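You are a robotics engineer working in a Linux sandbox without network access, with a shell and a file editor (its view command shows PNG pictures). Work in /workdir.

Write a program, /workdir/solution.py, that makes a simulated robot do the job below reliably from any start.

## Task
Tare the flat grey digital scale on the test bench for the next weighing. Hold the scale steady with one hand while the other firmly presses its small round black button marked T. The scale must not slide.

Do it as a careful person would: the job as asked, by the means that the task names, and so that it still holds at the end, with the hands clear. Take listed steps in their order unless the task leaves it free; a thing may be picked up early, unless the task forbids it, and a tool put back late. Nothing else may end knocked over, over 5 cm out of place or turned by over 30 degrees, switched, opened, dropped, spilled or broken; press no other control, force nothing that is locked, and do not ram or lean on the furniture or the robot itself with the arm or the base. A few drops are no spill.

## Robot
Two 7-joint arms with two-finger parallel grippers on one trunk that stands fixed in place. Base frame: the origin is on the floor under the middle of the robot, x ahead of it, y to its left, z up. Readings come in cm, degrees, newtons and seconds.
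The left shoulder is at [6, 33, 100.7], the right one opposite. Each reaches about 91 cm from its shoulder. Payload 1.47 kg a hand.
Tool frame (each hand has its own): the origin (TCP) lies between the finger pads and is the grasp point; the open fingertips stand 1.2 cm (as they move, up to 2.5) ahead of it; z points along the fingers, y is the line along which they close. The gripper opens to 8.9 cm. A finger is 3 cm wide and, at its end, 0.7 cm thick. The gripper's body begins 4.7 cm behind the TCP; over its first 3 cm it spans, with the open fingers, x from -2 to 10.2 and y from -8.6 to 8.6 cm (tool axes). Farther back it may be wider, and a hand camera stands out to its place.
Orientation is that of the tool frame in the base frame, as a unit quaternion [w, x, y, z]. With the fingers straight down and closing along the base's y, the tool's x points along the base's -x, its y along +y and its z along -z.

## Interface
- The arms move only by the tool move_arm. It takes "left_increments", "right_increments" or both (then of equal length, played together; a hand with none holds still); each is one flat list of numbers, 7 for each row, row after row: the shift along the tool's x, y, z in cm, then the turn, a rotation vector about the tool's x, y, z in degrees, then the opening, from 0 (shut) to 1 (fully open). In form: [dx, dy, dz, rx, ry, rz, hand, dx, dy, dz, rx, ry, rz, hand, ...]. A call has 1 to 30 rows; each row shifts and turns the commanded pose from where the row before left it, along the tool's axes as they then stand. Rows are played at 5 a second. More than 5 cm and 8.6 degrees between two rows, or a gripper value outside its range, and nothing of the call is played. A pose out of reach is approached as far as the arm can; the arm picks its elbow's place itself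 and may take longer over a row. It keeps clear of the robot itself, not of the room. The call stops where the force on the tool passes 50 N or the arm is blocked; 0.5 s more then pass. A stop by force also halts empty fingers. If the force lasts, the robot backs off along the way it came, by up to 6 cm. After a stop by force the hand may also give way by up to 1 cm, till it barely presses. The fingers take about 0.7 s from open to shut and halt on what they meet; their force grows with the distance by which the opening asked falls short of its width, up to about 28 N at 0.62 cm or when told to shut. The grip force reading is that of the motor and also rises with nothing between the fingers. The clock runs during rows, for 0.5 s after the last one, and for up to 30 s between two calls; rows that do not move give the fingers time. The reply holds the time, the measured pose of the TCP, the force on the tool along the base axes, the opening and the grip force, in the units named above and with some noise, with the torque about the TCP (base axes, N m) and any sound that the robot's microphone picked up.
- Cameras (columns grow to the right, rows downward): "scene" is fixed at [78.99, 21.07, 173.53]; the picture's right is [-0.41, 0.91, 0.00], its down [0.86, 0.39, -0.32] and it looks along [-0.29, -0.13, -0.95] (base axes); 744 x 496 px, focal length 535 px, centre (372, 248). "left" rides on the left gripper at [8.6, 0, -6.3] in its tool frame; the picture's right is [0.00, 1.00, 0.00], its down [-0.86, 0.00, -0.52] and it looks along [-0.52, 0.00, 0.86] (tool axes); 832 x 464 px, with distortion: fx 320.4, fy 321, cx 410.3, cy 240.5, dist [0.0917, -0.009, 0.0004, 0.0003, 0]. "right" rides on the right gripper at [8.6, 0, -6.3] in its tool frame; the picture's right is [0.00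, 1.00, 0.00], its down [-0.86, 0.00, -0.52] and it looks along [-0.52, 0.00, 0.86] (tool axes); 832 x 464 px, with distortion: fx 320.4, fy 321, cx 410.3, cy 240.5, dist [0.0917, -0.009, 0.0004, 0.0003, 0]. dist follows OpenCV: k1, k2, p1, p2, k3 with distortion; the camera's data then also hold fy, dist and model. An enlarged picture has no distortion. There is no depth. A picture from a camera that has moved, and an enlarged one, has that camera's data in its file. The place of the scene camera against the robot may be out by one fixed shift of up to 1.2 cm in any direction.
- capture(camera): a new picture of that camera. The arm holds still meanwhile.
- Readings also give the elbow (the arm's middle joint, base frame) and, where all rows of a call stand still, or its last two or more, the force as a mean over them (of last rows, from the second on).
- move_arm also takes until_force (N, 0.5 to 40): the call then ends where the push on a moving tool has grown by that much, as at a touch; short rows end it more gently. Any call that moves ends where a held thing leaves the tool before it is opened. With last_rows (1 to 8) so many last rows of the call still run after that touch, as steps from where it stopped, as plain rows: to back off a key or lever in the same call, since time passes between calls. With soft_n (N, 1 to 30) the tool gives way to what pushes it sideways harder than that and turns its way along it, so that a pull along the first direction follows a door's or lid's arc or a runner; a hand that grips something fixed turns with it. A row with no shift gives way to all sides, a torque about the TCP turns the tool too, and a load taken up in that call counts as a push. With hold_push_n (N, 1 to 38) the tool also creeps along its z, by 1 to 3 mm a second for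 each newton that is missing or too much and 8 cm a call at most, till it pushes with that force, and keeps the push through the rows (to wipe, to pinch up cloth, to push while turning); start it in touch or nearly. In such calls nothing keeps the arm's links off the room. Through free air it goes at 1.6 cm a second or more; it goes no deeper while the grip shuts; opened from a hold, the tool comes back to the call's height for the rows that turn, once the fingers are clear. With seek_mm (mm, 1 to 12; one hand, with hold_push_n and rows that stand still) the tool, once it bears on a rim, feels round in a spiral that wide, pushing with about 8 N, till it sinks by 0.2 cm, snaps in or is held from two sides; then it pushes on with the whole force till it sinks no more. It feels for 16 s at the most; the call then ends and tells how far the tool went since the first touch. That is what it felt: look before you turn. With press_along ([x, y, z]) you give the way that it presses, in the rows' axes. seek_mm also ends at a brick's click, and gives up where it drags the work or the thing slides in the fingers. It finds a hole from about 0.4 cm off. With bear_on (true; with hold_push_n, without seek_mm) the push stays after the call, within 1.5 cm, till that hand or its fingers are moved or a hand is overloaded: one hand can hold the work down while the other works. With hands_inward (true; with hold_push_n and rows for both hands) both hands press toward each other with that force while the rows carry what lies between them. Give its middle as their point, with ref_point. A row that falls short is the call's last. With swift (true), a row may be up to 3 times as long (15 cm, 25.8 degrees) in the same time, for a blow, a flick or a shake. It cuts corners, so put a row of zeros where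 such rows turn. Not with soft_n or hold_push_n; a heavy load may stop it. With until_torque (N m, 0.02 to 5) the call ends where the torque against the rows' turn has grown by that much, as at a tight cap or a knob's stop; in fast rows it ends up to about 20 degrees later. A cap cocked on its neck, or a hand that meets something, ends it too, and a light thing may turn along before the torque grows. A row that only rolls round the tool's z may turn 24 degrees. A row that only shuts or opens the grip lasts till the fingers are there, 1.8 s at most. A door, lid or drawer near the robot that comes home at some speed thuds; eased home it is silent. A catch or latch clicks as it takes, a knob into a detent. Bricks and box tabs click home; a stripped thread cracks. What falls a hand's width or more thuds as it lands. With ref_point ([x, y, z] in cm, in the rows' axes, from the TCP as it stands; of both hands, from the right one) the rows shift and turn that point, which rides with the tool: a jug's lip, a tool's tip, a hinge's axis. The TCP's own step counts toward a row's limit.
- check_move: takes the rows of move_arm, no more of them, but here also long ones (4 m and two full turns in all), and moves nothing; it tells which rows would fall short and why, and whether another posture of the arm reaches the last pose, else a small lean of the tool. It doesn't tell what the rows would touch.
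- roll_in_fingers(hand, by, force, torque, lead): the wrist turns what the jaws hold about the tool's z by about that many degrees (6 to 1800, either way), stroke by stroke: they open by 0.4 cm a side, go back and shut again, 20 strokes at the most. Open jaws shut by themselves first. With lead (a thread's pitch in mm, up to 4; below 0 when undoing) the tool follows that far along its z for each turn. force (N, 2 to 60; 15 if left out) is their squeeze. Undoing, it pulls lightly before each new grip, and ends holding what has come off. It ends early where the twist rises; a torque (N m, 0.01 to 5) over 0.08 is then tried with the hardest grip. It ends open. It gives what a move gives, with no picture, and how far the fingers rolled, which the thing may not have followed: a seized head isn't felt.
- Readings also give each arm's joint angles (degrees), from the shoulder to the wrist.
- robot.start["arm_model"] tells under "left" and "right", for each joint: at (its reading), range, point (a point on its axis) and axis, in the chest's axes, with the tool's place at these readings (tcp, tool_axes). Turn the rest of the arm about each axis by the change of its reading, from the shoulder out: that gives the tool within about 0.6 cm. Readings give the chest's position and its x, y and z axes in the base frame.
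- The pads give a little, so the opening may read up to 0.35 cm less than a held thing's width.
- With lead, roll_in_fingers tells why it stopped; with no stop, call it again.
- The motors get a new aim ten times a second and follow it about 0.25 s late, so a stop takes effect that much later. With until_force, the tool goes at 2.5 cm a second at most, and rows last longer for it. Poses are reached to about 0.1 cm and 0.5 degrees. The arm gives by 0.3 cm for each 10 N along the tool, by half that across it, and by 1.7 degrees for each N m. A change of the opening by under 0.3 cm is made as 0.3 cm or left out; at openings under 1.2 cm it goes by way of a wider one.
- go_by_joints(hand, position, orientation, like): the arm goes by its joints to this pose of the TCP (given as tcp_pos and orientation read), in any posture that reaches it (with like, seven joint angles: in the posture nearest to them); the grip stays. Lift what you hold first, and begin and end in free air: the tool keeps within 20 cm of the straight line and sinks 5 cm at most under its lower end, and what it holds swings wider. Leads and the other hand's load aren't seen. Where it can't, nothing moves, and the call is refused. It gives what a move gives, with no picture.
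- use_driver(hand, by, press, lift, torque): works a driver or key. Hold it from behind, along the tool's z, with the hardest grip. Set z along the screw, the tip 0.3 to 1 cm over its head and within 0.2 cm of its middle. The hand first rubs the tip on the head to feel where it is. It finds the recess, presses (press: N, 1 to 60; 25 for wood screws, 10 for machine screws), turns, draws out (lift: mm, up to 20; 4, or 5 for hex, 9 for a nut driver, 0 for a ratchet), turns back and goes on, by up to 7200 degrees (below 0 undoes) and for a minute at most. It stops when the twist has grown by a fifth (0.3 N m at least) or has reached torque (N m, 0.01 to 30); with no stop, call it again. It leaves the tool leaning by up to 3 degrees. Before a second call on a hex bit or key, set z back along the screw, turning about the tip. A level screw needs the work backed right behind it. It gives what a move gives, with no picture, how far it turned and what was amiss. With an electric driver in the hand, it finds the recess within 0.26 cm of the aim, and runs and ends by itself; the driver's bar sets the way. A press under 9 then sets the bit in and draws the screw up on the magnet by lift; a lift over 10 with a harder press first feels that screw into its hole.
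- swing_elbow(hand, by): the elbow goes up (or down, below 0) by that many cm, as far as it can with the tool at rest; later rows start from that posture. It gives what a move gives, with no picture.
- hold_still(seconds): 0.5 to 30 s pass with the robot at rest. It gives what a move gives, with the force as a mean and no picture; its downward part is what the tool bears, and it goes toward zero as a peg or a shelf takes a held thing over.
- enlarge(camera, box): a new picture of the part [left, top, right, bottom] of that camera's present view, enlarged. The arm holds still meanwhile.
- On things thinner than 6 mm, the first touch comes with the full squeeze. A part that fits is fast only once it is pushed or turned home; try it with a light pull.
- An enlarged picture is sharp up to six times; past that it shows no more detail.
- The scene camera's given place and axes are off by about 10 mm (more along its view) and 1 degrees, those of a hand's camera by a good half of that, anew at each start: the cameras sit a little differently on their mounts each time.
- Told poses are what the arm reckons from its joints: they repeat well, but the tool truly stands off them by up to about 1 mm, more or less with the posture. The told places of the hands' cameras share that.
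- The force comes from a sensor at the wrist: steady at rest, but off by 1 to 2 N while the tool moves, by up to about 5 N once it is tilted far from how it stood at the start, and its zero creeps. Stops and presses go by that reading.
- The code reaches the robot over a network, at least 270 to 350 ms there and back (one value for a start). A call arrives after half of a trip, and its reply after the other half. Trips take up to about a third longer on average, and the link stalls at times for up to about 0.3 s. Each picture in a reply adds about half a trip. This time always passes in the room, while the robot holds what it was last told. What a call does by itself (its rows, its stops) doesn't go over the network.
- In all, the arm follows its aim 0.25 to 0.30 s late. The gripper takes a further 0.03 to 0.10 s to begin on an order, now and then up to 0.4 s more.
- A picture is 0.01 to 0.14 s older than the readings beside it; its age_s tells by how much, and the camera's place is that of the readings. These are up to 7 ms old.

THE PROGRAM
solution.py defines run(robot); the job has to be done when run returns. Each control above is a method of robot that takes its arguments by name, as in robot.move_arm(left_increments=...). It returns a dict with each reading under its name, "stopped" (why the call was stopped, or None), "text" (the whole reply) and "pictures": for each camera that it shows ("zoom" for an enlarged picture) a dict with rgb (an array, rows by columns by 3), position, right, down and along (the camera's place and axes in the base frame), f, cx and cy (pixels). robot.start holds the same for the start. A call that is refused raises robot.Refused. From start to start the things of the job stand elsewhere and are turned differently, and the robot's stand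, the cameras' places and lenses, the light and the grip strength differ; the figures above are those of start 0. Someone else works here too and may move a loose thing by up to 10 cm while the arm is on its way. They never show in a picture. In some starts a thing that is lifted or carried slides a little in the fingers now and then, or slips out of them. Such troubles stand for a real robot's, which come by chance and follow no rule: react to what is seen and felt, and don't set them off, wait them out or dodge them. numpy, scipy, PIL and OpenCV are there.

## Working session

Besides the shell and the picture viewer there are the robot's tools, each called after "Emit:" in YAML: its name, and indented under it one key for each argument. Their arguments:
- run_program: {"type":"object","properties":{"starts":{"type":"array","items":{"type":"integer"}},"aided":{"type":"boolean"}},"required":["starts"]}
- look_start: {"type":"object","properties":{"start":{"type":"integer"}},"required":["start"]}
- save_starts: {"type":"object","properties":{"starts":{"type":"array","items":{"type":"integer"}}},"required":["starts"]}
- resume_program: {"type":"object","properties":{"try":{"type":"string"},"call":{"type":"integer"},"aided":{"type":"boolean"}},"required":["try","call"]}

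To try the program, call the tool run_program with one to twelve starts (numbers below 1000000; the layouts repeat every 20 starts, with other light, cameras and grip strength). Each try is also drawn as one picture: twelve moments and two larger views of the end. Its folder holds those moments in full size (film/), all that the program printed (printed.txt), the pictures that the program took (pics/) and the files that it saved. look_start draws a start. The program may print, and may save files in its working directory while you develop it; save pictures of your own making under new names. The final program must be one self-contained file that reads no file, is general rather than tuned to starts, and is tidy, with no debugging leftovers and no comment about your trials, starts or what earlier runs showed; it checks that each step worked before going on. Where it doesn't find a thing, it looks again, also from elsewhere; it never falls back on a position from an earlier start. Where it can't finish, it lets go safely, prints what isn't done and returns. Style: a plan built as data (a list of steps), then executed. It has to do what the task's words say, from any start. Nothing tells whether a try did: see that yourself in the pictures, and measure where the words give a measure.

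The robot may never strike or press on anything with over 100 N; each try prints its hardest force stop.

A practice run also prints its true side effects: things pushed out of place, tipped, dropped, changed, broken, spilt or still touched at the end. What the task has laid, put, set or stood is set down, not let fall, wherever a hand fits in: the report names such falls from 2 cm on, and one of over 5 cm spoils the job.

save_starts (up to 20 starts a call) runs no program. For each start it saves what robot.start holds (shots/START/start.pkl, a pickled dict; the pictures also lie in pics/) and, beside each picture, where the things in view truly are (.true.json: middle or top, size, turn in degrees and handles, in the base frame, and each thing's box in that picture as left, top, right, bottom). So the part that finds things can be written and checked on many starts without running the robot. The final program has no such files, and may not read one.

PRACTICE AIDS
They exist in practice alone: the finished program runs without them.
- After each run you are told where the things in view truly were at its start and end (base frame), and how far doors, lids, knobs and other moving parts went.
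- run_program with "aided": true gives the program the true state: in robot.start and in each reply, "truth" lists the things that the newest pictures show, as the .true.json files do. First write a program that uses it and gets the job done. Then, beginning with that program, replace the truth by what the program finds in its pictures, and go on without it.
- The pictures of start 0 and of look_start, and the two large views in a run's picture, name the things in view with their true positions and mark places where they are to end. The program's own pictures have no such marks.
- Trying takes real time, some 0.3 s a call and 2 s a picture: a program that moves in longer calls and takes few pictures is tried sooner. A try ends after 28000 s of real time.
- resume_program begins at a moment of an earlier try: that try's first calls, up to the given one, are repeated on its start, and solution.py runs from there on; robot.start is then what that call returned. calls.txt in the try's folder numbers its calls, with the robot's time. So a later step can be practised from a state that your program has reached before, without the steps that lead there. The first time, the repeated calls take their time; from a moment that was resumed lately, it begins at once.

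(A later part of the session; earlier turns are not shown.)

Emit:
run_program:
  starts: [1000,1101,1202,1303,1404,1505,1606,1707,1808,1909,2010,2111]

```text
start 1000: the program ran to its end; ended at 40 s after 22 calls; force stops 0; side effects: none; picture: runs/018_start1000/film.png
truly, at the start (base frame, cm): digital scale middle [74.0, 7.0, 88.9], turned -90.0 degrees; digital scale tare button middle [65.4, 1.5, 89.9], slid to -0.0 (shut 0.0, open 0.2); route card middle [65.8, -15.0, 88.0], turned -88.0 degrees; red tray middle [65.8, 29.0, 89.2], turned -90.0 degrees
truly, at the end (base frame, cm): digital scale middle [74.0, 7.0, 88.9], turned -90.0 degrees; digital scale tare button middle [65.4, 1.5, 89.9], slid to -0.0 (shut 0.0, open 0.2); route card middle [65.8, -15.0, 88.0], turned -88.0 degrees; red tray middle [65.8, 29.0, 89.2], turned -90.0 degrees
truly, parts that move: digital scale tare button slides from 0 (shut) to 2 (open) mm: -0 at the start, -0 to 2 on the way, -0 at the end; right bench drawer slides from 0 (shut) to 350 (open) mm: 0 at the start, 0 to 0 on the way, 0 at the end
The scale is tared and shows 0 g.

start 1101: the program ran to its end; ended at 40 s after 22 calls; force stops 0; side effects: none; picture: runs/018_start1101/film.png
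truly, at the start (base frame, cm): digital scale middle [74.0, 12.0, 88.9], turned -90.0 degrees; digital scale tare button middle [65.4, 6.5, 89.9], slid to -0.0 (shut 0.0, open 0.2); route card middle [65.8, -10.0, 88.0], turned -88.0 degrees; red tray middle [65.8, 34.0, 89.2], turned -90.0 degrees
truly, at the end (base frame, cm): digital scale middle [74.0, 12.0, 88.9], turned -90.0 degrees; digital scale tare button middle [65.4, 6.5, 89.9], slid to -0.0 (shut 0.0, open 0.2); route card middle [65.8, -10.0, 88.0], turned -88.0 degrees; red tray middle [65.8, 34.0, 89.2], turned -90.0 degrees
truly, parts that move: digital scale tare button slides from 0 (shut) to 2 (open) mm: -0 at the start, -0 to 2 on the way, -0 at the end; right bench drawer slides from 0 (shut) to 350 (open) mm: 0 at the start, 0 to 0 on the way, 0 at the end
The scale is tared and shows 0 g.

start 1202: the program ran to its end; ended at 42 s after 22 calls; force stops 0; side effects: none; picture: runs/018_start1202/film.png
truly, at the start (base frame, cm): digital scale middle [69.0, 7.0, 88.9], turned -90.0 degrees; digital scale tare button middle [60.4, 1.5, 89.9], slid to -0.0 (shut 0.0, open 0.2); route card middle [60.8, -15.0, 88.0], turned -88.0 degrees; red tray middle [60.8, 29.0, 89.2], turned -90.0 degrees
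truly, at the end (base frame, cm): digital scale middle [69.0, 7.0, 88.9], turned -90.0 degrees; digital scale tare button middle [60.4, 1.5, 89.9], slid to -0.0 (shut 0.0, open 0.2); route card middle [60.8, -15.0, 88.0], turned -88.0 degrees; red tray middle [60.8, 29.0, 89.2], turned -90.0 degrees
truly, parts that move: digital scale tare button slides from 0 (shut) to 2 (open) mm: -0 at the start, -0 to 2 on the way, -0 at the end; right bench drawer slides from 0 (shut) to 350 (open) mm: 0 at the start, 0 to 0 on the way, 0 at the end
The scale is tared and shows 0 g.

start 1303: the program ran to its end; ended at 39 s after 22 calls; force stops 0; side effects: none; picture: runs/018_start1303/film.png
truly, at the start (base frame, cm): digital scale middle [69.0, 12.0, 88.9], turned -90.0 degrees; digital scale tare button middle [60.4, 6.5, 89.9], slid to -0.0 (shut 0.0, open 0.2); red tray middle [60.8, 34.0, 89.2], turned -90.0 degrees; route card middle [60.8, -10.0, 88.0], turned -88.0 degrees; green tray middle [60.8, 52.0, 89.2], turned -90.0 degrees; right bench drawer middle [62.0, 39.7, 75.8], slid to 0.0 (shut 0.0, open 35.0); rag middle [64.8, -38.1, 88.3], its own corners [[52.9, -26.6, 88.1], [53.2, -49.1, 88.1], [76.6, -49.3, 88.1], [76.7, -26.5, 88.2]], 96% lying open
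truly, at the end (base frame, cm): digital scale middle [69.0, 12.0, 88.9], turned -90.0 degrees; digital scale tare button middle [60.4, 6.5, 89.9], slid to -0.0 (shut 0.0, open 0.2); red tray middle [60.8, 34.0, 89.2], turned -90.0 degrees; route card middle [60.8, -10.0, 88.0], turned -88.0 degrees; green tray middle [60.8, 52.0, 89.2], turned -90.0 degrees; right bench drawer middle [62.0, 39.7, 75.8], slid to 0.0 (shut 0.0, open 35.0); rag middle [64.8, -38.1, 88.3], its own corners [[52.9, -26.6, 88.1], [53.2, -49.1, 88.1], [76.6, -49.3, 88.1], [76.7, -26.5, 88.2]], 96% lying open
truly, parts that move: digital scale tare button slides from 0 (shut) to 2 (open) mm: -0 at the start, -0 to 2 on the way, -0 at the end; right bench drawer slides from 0 (shut) to 350 (open) mm: 0 at the start, 0 to 0 on the way, 0 at the end
The scale is tared and shows 0 g.

start 1404: the program ran to its end; ended at 41 s after 22 calls; force stops 0; side effects: none; picture: runs/018_start1404/film.png
truly, at the start (base frame, cm): digital scale middle [69.0, 2.0, 88.9], turned -90.0 degrees; digital scale tare button middle [60.4, -3.5, 89.9], slid to -0.0 (shut 0.0, open 0.2); red tray middle [60.8, 24.0, 89.2], turned -90.0 degrees; route card middle [60.8, -20.0, 88.0], turned -88.0 degrees; green tray middle [60.8, 42.0, 89.2], turned -90.0 degrees
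truly, at the end (base frame, cm): digital scale middle [69.0, 2.0, 88.9], turned -90.0 degrees; digital scale tare button middle [60.4, -3.5, 89.9], slid to -0.0 (shut 0.0, open 0.2); red tray middle [60.8, 24.0, 89.2], turned -90.0 degrees; route card middle [60.8, -20.0, 88.0], turned -88.0 degrees; green tray middle [60.8, 42.0, 89.2], turned -90.0 degrees
truly, parts that move: digital scale tare button slides from 0 (shut) to 2 (open) mm: -0 at the start, -0 to 2 on the way, -0 at the end; right bench drawer slides from 0 (shut) to 350 (open) mm: 0 at the start, 0 to 0 on the way, 0 at the end
The scale is tared and shows 0 g.

start 1505: the program ran to its end; ended at 40 s after 22 calls; force stops 0; side effects: none; picture: runs/018_start1505/film.png
truly, at the start (base frame, cm): digital scale middle [69.0, 12.0, 88.9], turned -90.0 degrees; digital scale tare button middle [60.4, 6.5, 89.9], slid to -0.0 (shut 0.0, open 0.2); red tray middle [60.8, 34.0, 89.2], turned -90.0 degrees; route card middle [60.8, -10.0, 88.0], turned -88.0 degrees; green tray middle [60.8, 52.0, 89.2], turned -90.0 degrees; right bench drawer middle [62.0, 39.7, 75.8], slid to 0.0 (shut 0.0, open 35.0)
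truly, at the end (base frame, cm): digital scale middle [69.0, 12.0, 88.9], turned -90.0 degrees; digital scale tare button middle [60.4, 6.5, 89.9], slid to -0.0 (shut 0.0, open 0.2); red tray middle [60.8, 34.0, 89.2], turned -90.0 degrees; route card middle [60.8, -10.0, 88.0], turned -88.0 degrees; green tray middle [60.8, 52.0, 89.2], turned -90.0 degrees; right bench drawer middle [62.0, 39.7, 75.8], slid to 0.0 (shut 0.0, open 35.0)
truly, parts that move: digital scale tare button slides from 0 (shut) to 2 (open) mm: -0 at the start, -0 to 2 on the way, -0 at the end; right bench drawer slides from 0 (shut) to 350 (open) mm: 0 at the start, 0 to 0 on the way, 0 at the end
The scale is tared and shows 0 g.

start 1606: the program ran to its end; ended at 39 s after 22 calls; force stops 0; side effects: none; picture: runs/018_start1606/film.png
truly, at the start (base frame, cm): digital scale middle [69.0, 2.0, 88.9], turned -90.0 degrees; digital scale tare button middle [60.4, -3.5, 89.9], slid to -0.0 (shut 0.0, open 0.2); route card middle [60.8, -20.0, 88.0], turned -88.0 degrees; red tray middle [60.8, 24.0, 89.2], turned -90.0 degrees
truly, at the end (base frame, cm): digital scale middle [69.0, 2.0, 88.9], turned -90.0 degrees; digital scale tare button middle [60.4, -3.5, 89.9], slid to -0.0 (shut 0.0, open 0.2); route card middle [60.8, -20.0, 88.0], turned -88.0 degrees; red tray middle [60.8, 24.0, 89.2], turned -90.0 degrees
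truly, parts that move: digital scale tare button slides from 0 (shut) to 2 (open) mm: -0 at the start, -0 to 2 on the way, -0 at the end; right bench drawer slides from 0 (shut) to 350 (open) mm: 0 at the start, 0 to 0 on the way, 0 at the end
The scale is tared and shows 0 g.

start 1707: the program ran to its end; ended at 39 s after 22 calls; force stops 0; side effects: none; picture: runs/018_start1707/film.png
truly, at the start (base frame, cm): digital scale middle [74.0, -3.0, 88.9], turned -90.0 degrees; digital scale tare button middle [65.4, -8.5, 89.9], slid to -0.0 (shut 0.0, open 0.2); route card middle [65.8, -25.0, 88.0], turned -88.0 degrees; red tray middle [65.8, 19.0, 89.2], turned -90.0 degrees
truly, at the end (base frame, cm): digital scale middle [74.0, -3.0, 88.9], turned -90.0 degrees; digital scale tare button middle [65.4, -8.5, 89.9], slid to -0.0 (shut 0.0, open 0.2); route card middle [65.8, -25.0, 88.0], turned -88.0 degrees; red tray middle [65.8, 19.0, 89.2], turned -90.0 degrees
truly, parts that move: digital scale tare button slides from 0 (shut) to 2 (open) mm: -0 at the start, -0 to 2 on the way, -0 at the end; right bench drawer slides from 0 (shut) to 350 (open) mm: 0 at the start, 0 to 0 on the way, 0 at the end
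The scale is tared and shows 0 g.

start 1808: the program ran to its end; ended at 47 s after 27 calls; force stops 0; side effects: none; picture: runs/018_start1808/film.png
truly, at the start (base frame, cm): digital scale middle [69.0, 7.0, 88.9], turned -90.0 degrees; digital scale tare button middle [60.4, 1.5, 89.9], slid to -0.0 (shut 0.0, open 0.2); route card middle [60.8, -15.0, 88.0], turned -88.0 degrees; red tray middle [60.8, 29.0, 89.2], turned -90.0 degrees; green tray middle [60.8, 47.0, 89.2], turned -90.0 degrees
truly, at the end (base frame, cm): digital scale middle [69.0, 7.0, 88.9], turned -90.0 degrees; digital scale tare button middle [60.4, 1.5, 89.9], slid to -0.0 (shut 0.0, open 0.2); route card middle [60.8, -15.0, 88.0], turned -88.0 degrees; red tray middle [60.8, 29.0, 89.2], turned -90.0 degrees; green tray middle [60.8, 47.0, 89.2], turned -90.0 degrees
truly, parts that move: digital scale tare button slides from 0 (shut) to 2 (open) mm: -0 at the start, -0 to 2 on the way, -0 at the end; right bench drawer slides from 0 (shut) to 350 (open) mm: 0 at the start, 0 to 0 on the way, 0 at the end
The scale is tared and shows 0 g.

start 1909: the program ran to its end; ended at 42 s after 22 calls; force stops 0; side effects: none; picture: runs/018_start1909/film.png
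truly, at the start (base frame, cm): digital scale middle [74.0, 12.0, 88.9], turned -90.0 degrees; digital scale tare button middle [65.4, 6.5, 89.9], slid to -0.0 (shut 0.0, open 0.2); route card middle [65.8, -10.0, 88.0], turned -88.0 degrees; red tray middle [65.8, 34.0, 89.2], turned -90.0 degrees; green tray middle [65.8, 52.0, 89.2], turned -90.0 degrees
truly, at the end (base frame, cm): digital scale middle [74.0, 12.0, 88.9], turned -90.0 degrees; digital scale tare button middle [65.4, 6.5, 89.9], slid to -0.0 (shut 0.0, open 0.2); route card middle [65.8, -10.0, 88.0], turned -88.0 degrees; red tray middle [65.8, 34.0, 89.2], turned -90.0 degrees; green tray middle [65.8, 52.0, 89.2], turned -90.0 degrees
truly, parts that move: digital scale tare button slides from 0 (shut) to 2 (open) mm: -0 at the start, -0 to 2 on the way, -0 at the end; right bench drawer slides from 0 (shut) to 350 (open) mm: 0 at the start, 0 to 0 on the way, 0 at the end
The scale is tared and shows 0 g.

start 2010: the program ran to its end; ended at 41 s after 23 calls; force stops 0; side effects: none; picture: runs/018_start2010/film.png
truly, at the start (base frame, cm): digital scale middle [69.0, 12.0, 88.9], turned -90.0 degrees; digital scale tare button middle [60.4, 6.5, 89.9], slid to -0.0 (shut 0.0, open 0.2); route card middle [60.8, -10.0, 88.0], turned -88.0 degrees; red tray middle [60.8, 34.0, 89.2], turned -90.0 degrees; green tray middle [60.8, 52.0, 89.2], turned -90.0 degrees; right bench drawer middle [62.0, 39.7, 75.8], slid to 0.0 (shut 0.0, open 35.0); rubber stamp middle [78.8, -6.0, 91.9], turned -90.0 degrees
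truly, at the end (base frame, cm): digital scale middle [69.0, 12.0, 88.9], turned -90.0 degrees; digital scale tare button middle [60.4, 6.5, 89.9], slid to -0.0 (shut 0.0, open 0.2); route card middle [60.8, -10.0, 88.0], turned -88.0 degrees; red tray middle [60.8, 34.0, 89.2], turned -90.0 degrees; green tray middle [60.8, 52.0, 89.2], turned -90.0 degrees; right bench drawer middle [62.0, 39.7, 75.8], slid to 0.0 (shut 0.0, open 35.0); rubber stamp middle [78.8, -6.0, 91.9], turned -90.0 degrees
truly, parts that move: digital scale tare button slides from 0 (shut) to 2 (open) mm: -0 at the start, -0 to 2 on the way, -0 at the end; right bench drawer slides from 0 (shut) to 350 (open) mm: 0 at the start, 0 to 0 on the way, 0 at the end
The scale is tared and shows 0 g.

start 2111: the program ran to its end; ended at 41 s after 23 calls; force stops 0; side effects: none; picture: runs/018_start2111/film.png
truly, at the start (base frame, cm): digital scale middle [69.0, 7.0, 88.9], turned -90.0 degrees; digital scale tare button middle [60.4, 1.5, 89.9], slid to -0.0 (shut 0.0, open 0.2); route card middle [60.8, -15.0, 88.0], turned -88.0 degrees; red tray middle [60.8, 29.0, 89.2], turned -90.0 degrees
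truly, at the end (base frame, cm): digital scale middle [69.0, 7.0, 88.9], turned -90.0 degrees; digital scale tare button middle [60.4, 1.5, 89.9], slid to -0.0 (shut 0.0, open 0.2); route card middle [60.8, -15.0, 88.0], turned -88.0 degrees; red tray middle [60.8, 29.0, 89.2], turned -90.0 degrees
truly, parts that move: digital scale tare button slides from 0 (shut) to 2 (open) mm: -0 at the start, -0 to 2 on the way, -0 at the end; right bench drawer slides from 0 (shut) to 350 (open) mm: 0 at the start, 0 to 0 on the way, 0 at the end
The scale is tared and shows 0 g.
```

Emit:
run_program:
  starts: [2212,2313,2414,2515,2616,2717,2818,2919,31337,450021,777738,999990]

```text
start 2212: the program ran to its end; ended at 42 s after 22 calls; force stops 0; side effects: none; picture: runs/019_start2212/film.png
truly, at the start (base frame, cm): digital scale middle [74.0, 7.0, 88.9], turned -90.0 degrees; digital scale tare button middle [65.4, 1.5, 89.9], slid to -0.0 (shut 0.0, open 0.2); red tray middle [65.8, 29.0, 89.2], turned -90.0 degrees; route card middle [65.8, -15.0, 88.0], turned -88.0 degrees; green tray middle [65.8, 47.0, 89.2], turned -90.0 degrees
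truly, at the end (base frame, cm): digital scale middle [74.0, 7.0, 88.9], turned -90.0 degrees; digital scale tare button middle [65.4, 1.5, 89.9], slid to -0.0 (shut 0.0, open 0.2); red tray middle [65.8, 29.0, 89.2], turned -90.0 degrees; route card middle [65.8, -15.0, 88.0], turned -88.0 degrees; green tray middle [65.8, 47.0, 89.2], turned -90.0 degrees
truly, parts that move: digital scale tare button slides from 0 (shut) to 2 (open) mm: -0 at the start, -0 to 2 on the way, -0 at the end; right bench drawer slides from 0 (shut) to 350 (open) mm: 0 at the start, 0 to 0 on the way, 0 at the end
The scale is tared and shows 0 g.

start 2313: the program ran to its end; ended at 38 s after 22 calls; force stops 0; side effects: none; picture: runs/019_start2313/film.png
truly, at the start (base frame, cm): digital scale middle [69.0, 7.0, 88.9], turned -90.0 degrees; digital scale tare button middle [60.4, 1.5, 89.9], slid to -0.0 (shut 0.0, open 0.2); route card middle [60.8, -15.0, 88.0], turned -88.0 degrees; red tray middle [60.8, 29.0, 89.2], turned -90.0 degrees
truly, at the end (base frame, cm): digital scale middle [69.0, 7.0, 88.9], turned -90.0 degrees; digital scale tare button middle [60.4, 1.5, 89.9], slid to -0.0 (shut 0.0, open 0.2); route card middle [60.8, -15.0, 88.0], turned -88.0 degrees; red tray middle [60.8, 29.0, 89.2], turned -90.0 degrees
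truly, parts that move: digital scale tare button slides from 0 (shut) to 2 (open) mm: -0 at the start, -0 to 2 on the way, -0 at the end; right bench drawer slides from 0 (shut) to 350 (open) mm: 0 at the start, 0 to 0 on the way, 0 at the end
The scale is tared and shows 0 g.

start 2414: the program ran to its end; ended at 44 s after 22 calls; force stops 0; side effects: none; picture: runs/019_start2414/film.png
truly, at the start (base frame, cm): digital scale middle [69.0, 2.0, 88.9], turned -90.0 degrees; digital scale tare button middle [60.4, -3.5, 89.9], slid to -0.0 (shut 0.0, open 0.2); route card middle [60.8, -20.0, 88.0], turned -88.0 degrees; red tray middle [60.8, 24.0, 89.2], turned -90.0 degrees
truly, at the end (base frame, cm): digital scale middle [69.0, 2.0, 88.9], turned -90.0 degrees; digital scale tare button middle [60.4, -3.5, 89.9], slid to -0.0 (shut 0.0, open 0.2); route card middle [60.8, -20.0, 88.0], turned -88.0 degrees; red tray middle [60.8, 24.0, 89.2], turned -90.0 degrees
truly, parts that move: digital scale tare button slides from 0 (shut) to 2 (open) mm: -0 at the start, -0 to 2 on the way, -0 at the end; right bench drawer slides from 0 (shut) to 350 (open) mm: 0 at the start, 0 to 0 on the way, 0 at the end
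The scale is tared and shows 0 g.

start 2515: the program ran to its end; ended at 41 s after 22 calls; force stops 0; side effects: none; picture: runs/019_start2515/film.png
truly, at the start (base frame, cm): digital scale middle [69.0, 7.0, 88.9], turned -90.0 degrees; digital scale tare button middle [60.4, 1.5, 89.9], slid to -0.0 (shut 0.0, open 0.2); red tray middle [60.8, 29.0, 89.2], turned -90.0 degrees; route card middle [60.8, -15.0, 88.0], turned -88.0 degrees; green tray middle [60.8, 47.0, 89.2], turned -90.0 degrees; right bench drawer middle [62.0, 34.7, 75.8], slid to 0.0 (shut 0.0, open 35.0)
truly, at the end (base frame, cm): digital scale middle [69.0, 7.0, 88.9], turned -90.0 degrees; digital scale tare button middle [60.4, 1.5, 89.9], slid to -0.0 (shut 0.0, open 0.2); red tray middle [60.8, 29.0, 89.2], turned -90.0 degrees; route card middle [60.8, -15.0, 88.0], turned -88.0 degrees; green tray middle [60.8, 47.0, 89.2], turned -90.0 degrees; right bench drawer middle [62.0, 34.7, 75.8], slid to 0.0 (shut 0.0, open 35.0)
truly, parts that move: digital scale tare button slides from 0 (shut) to 2 (open) mm: -0 at the start, -0 to 2 on the way, -0 at the end; right bench drawer slides from 0 (shut) to 350 (open) mm: 0 at the start, 0 to 0 on the way, 0 at the end
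The scale is tared and shows 0 g.

start 2616: the program ran to its end; ended at 41 s after 22 calls; force stops 0; side effects: none; picture: runs/019_start2616/film.png
truly, at the start (base frame, cm): digital scale middle [74.0, 2.0, 88.9], turned -90.0 degrees; digital scale tare button middle [65.4, -3.5, 89.9], slid to -0.0 (shut 0.0, open 0.2); red tray middle [65.8, 24.0, 89.2], turned -90.0 degrees; route card middle [65.8, -20.0, 88.0], turned -88.0 degrees
truly, at the end (base frame, cm): digital scale middle [74.0, 2.0, 88.9], turned -90.0 degrees; digital scale tare button middle [65.4, -3.5, 89.9], slid to -0.0 (shut 0.0, open 0.2); red tray middle [65.8, 24.0, 89.2], turned -90.0 degrees; route card middle [65.8, -20.0, 88.0], turned -88.0 degrees
truly, parts that move: digital scale tare button slides from 0 (shut) to 2 (open) mm: -0 at the start, -0 to 2 on the way, -0 at the end; right bench drawer slides from 0 (shut) to 350 (open) mm: 0 at the start, 0 to 0 on the way, 0 at the end
The scale is tared and shows 0 g.

start 2717: the program ran to its end; ended at 41 s after 22 calls; force stops 0; side effects: none; picture: runs/019_start2717/film.png
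truly, at the start (base frame, cm): digital scale middle [69.0, 7.0, 88.9], turned -90.0 degrees; digital scale tare button middle [60.4, 1.5, 89.9], slid to -0.0 (shut 0.0, open 0.2); route card middle [60.8, -15.0, 88.0], turned -88.0 degrees; red tray middle [60.8, 29.0, 89.2], turned -90.0 degrees
truly, at the end (base frame, cm): digital scale middle [69.0, 7.0, 88.9], turned -90.0 degrees; digital scale tare button middle [60.4, 1.5, 89.9], slid to -0.0 (shut 0.0, open 0.2); route card middle [60.8, -15.0, 88.0], turned -88.0 degrees; red tray middle [60.8, 29.0, 89.2], turned -90.0 degrees
truly, parts that move: digital scale tare button slides from 0 (shut) to 2 (open) mm: -0 at the start, -0 to 2 on the way, -0 at the end; right bench drawer slides from 0 (shut) to 350 (open) mm: 0 at the start, 0 to 0 on the way, 0 at the end
The scale is tared and shows 0 g.

start 2818: the program ran to its end; ended at 42 s after 22 calls; force stops 0; side effects: none; picture: runs/019_start2818/film.png
truly, at the start (base frame, cm): digital scale middle [79.0, 12.0, 88.9], turned -90.0 degrees; digital scale tare button middle [70.4, 6.5, 89.9], slid to -0.0 (shut 0.0, open 0.2); red tray middle [70.8, 34.0, 89.2], turned -90.0 degrees; route card middle [70.8, -10.0, 88.0], turned -88.0 degrees; green tray middle [70.8, 52.0, 89.2], turned -90.0 degrees
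truly, at the end (base frame, cm): digital scale middle [79.0, 12.0, 88.9], turned -90.0 degrees; digital scale tare button middle [70.4, 6.5, 89.9], slid to -0.0 (shut 0.0, open 0.2); red tray middle [70.8, 34.0, 89.2], turned -90.0 degrees; route card middle [70.8, -10.0, 88.0], turned -88.0 degrees; green tray middle [70.8, 52.0, 89.2], turned -90.0 degrees
truly, parts that move: digital scale tare button slides from 0 (shut) to 2 (open) mm: -0 at the start, -0 to 2 on the way, -0 at the end; right bench drawer slides from 0 (shut) to 350 (open) mm: 0 at the start, 0 to 0 on the way, 0 at the end
The scale is tared and shows 0 g.

start 2919: the program ran to its end; ended at 40 s after 23 calls; force stops 0; side effects: none; picture: runs/019_start2919/film.png
truly, at the start (base frame, cm): digital scale middle [69.0, 2.0, 88.9], turned -90.0 degrees; digital scale tare button middle [60.4, -3.5, 89.9], slid to -0.0 (shut 0.0, open 0.2); route card middle [60.8, -20.0, 88.0], turned -88.0 degrees; red tray middle [60.8, 24.0, 89.2], turned -90.0 degrees
truly, at the end (base frame, cm): digital scale middle [69.0, 2.0, 88.9], turned -90.0 degrees; digital scale tare button middle [60.4, -3.5, 89.9], slid to -0.0 (shut 0.0, open 0.2); route card middle [60.8, -20.0, 88.0], turned -88.0 degrees; red tray middle [60.8, 24.0, 89.2], turned -90.0 degrees
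truly, parts that move: digital scale tare button slides from 0 (shut) to 2 (open) mm: -0 at the start, -0 to 2 on the way, -0 at the end; right bench drawer slides from 0 (shut) to 350 (open) mm: 0 at the start, 0 to 0 on the way, 0 at the end
The scale is tared and shows 0 g.

start 31337: the program ran to its end; ended at 40 s after 22 calls; force stops 0; side effects: none; picture: runs/019_start31337/film.png
truly, at the start (base frame, cm): digital scale middle [69.0, 7.0, 88.9], turned -90.0 degrees; digital scale tare button middle [60.4, 1.5, 89.9], slid to -0.0 (shut 0.0, open 0.2); red tray middle [60.8, 29.0, 89.2], turned -90.0 degrees; route card middle [60.8, -15.0, 88.0], turned -88.0 degrees; green tray middle [60.8, 47.0, 89.2], turned -90.0 degrees; right bench drawer middle [62.0, 34.7, 75.8], slid to 0.0 (shut 0.0, open 35.0); wound stator middle [81.8, 27.0, 91.6], turned -90.0 degrees
truly, at the end (base frame, cm): digital scale middle [69.0, 7.0, 88.9], turned -90.0 degrees; digital scale tare button middle [60.4, 1.5, 89.9], slid to -0.0 (shut 0.0, open 0.2); red tray middle [60.8, 29.0, 89.2], turned -90.0 degrees; route card middle [60.8, -15.0, 88.0], turned -88.0 degrees; green tray middle [60.8, 47.0, 89.2], turned -90.0 degrees; right bench drawer middle [62.0, 34.7, 75.8], slid to 0.0 (shut 0.0, open 35.0); wound stator middle [81.8, 27.0, 91.6], turned -90.0 degrees
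truly, parts that move: digital scale tare button slides from 0 (shut) to 2 (open) mm: -0 at the start, -0 to 2 on the way, -0 at the end; right bench drawer slides from 0 (shut) to 350 (open) mm: 0 at the start, 0 to 0 on the way, 0 at the end
The scale is tared and shows 0 g.

start 450021: the program ran to its end; ended at 42 s after 23 calls; force stops 0; side effects: none; picture: runs/019_start450021/film.png
truly, at the start (base frame, cm): digital scale middle [74.0, 12.0, 88.9], turned -90.0 degrees; digital scale tare button middle [65.4, 6.5, 89.9], slid to -0.0 (shut 0.0, open 0.2); red tray middle [65.8, 34.0, 89.2], turned -90.0 degrees; route card middle [65.8, -10.0, 88.0], turned -88.0 degrees
truly, at the end (base frame, cm): digital scale middle [74.0, 12.0, 88.9], turned -90.0 degrees; digital scale tare button middle [65.4, 6.5, 89.9], slid to -0.0 (shut 0.0, open 0.2); red tray middle [65.8, 34.0, 89.2], turned -90.0 degrees; route card middle [65.8, -10.0, 88.0], turned -88.0 degrees
truly, parts that move: digital scale tare button slides from 0 (shut) to 2 (open) mm: -0 at the start, -0 to 2 on the way, -0 at the end; right bench drawer slides from 0 (shut) to 350 (open) mm: 0 at the start, 0 to 0 on the way, 0 at the end
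The scale is tared and shows 0 g.

start 777738: the program ran to its end; ended at 42 s after 22 calls; force stops 0; side effects: none; picture: runs/019_start777738/film.png
truly, at the start (base frame, cm): digital scale middle [79.0, 12.0, 88.9], turned -90.0 degrees; digital scale tare button middle [70.4, 6.5, 89.9], slid to -0.0 (shut 0.0, open 0.2); red tray middle [70.8, 34.0, 89.2], turned -90.0 degrees; route card middle [70.8, -10.0, 88.0], turned -88.0 degrees
truly, at the end (base frame, cm): digital scale middle [79.0, 12.0, 88.9], turned -90.0 degrees; digital scale tare button middle [70.4, 6.5, 89.9], slid to -0.0 (shut 0.0, open 0.2); red tray middle [70.8, 34.0, 89.2], turned -90.0 degrees; route card middle [70.8, -10.0, 88.0], turned -88.0 degrees
truly, parts that move: digital scale tare button slides from 0 (shut) to 2 (open) mm: -0 at the start, -0 to 2 on the way, -0 at the end; right bench drawer slides from 0 (shut) to 350 (open) mm: 0 at the start, 0 to 0 on the way, 0 at the end
The scale is tared and shows 0 g.

start 999990: the program ran to its end; ended at 42 s after 22 calls; force stops 0; side effects: none; picture: runs/019_start999990/film.png
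truly, at the start (base frame, cm): digital scale middle [69.0, 12.0, 88.9], turned -90.0 degrees; digital scale tare button middle [60.4, 6.5, 89.9], slid to -0.0 (shut 0.0, open 0.2); red tray middle [60.8, 34.0, 89.2], turned -90.0 degrees; route card middle [60.8, -10.0, 88.0], turned -88.0 degrees; green tray middle [60.8, 52.0, 89.2], turned -90.0 degrees; right bench drawer middle [62.0, 39.7, 75.8], slid to 0.0 (shut 0.0, open 35.0)
truly, at the end (base frame, cm): digital scale middle [69.0, 12.0, 88.9], turned -90.0 degrees; digital scale tare button middle [60.4, 6.5, 89.9], slid to -0.0 (shut 0.0, open 0.2); red tray middle [60.8, 34.0, 89.2], turned -90.0 degrees; route card middle [60.8, -10.0, 88.0], turned -88.0 degrees; green tray middle [60.8, 52.0, 89.2], turned -90.0 degrees; right bench drawer middle [62.0, 39.7, 75.8], slid to 0.0 (shut 0.0, open 35.0)
truly, parts that move: digital scale tare button slides from 0 (shut) to 2 (open) mm: -0 at the start, -0 to 2 on the way, -0 at the end; right bench drawer slides from 0 (shut) to 350 (open) mm: 0 at the start, 0 to 0 on the way, 0 at the end
The scale is tared and shows 0 g.
```

```bash
cd /workdir && ls runs | tail -30 && cmp solution.py dev/main.py && echo same && wc -l solution.py && cat dev/sheet.py
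```

```text
016_start36
016_start58
017_start18
017_start38
017_start58
017_start78
018_start1000
018_start1101
018_start1202
018_start1303
018_start1404
018_start1505
018_start1606
018_start1707
018_start1808
018_start1909
018_start2010
018_start2111
019_start2212
019_start2313
019_start2414
019_start2515
019_start2616
019_start2717
019_start2818
019_start2919
019_start31337
019_start450021
019_start777738
019_start999990
same
546 solution.py
import sys
from PIL import Image
out=sys.argv[1]; cols=int(sys.argv[2]); ims=[Image.open(p) for p in sys.argv[3:]]
w=max(i.width for i in ims);h=max(i.height for i in ims)
W=Image.new('RGB',(w*cols,h*((len(ims)+cols-1)//cols)))
for j,i in enumerate(ims): W.paste(i,((j%cols)*w,(j//cols)*h))
W.save(out)
```

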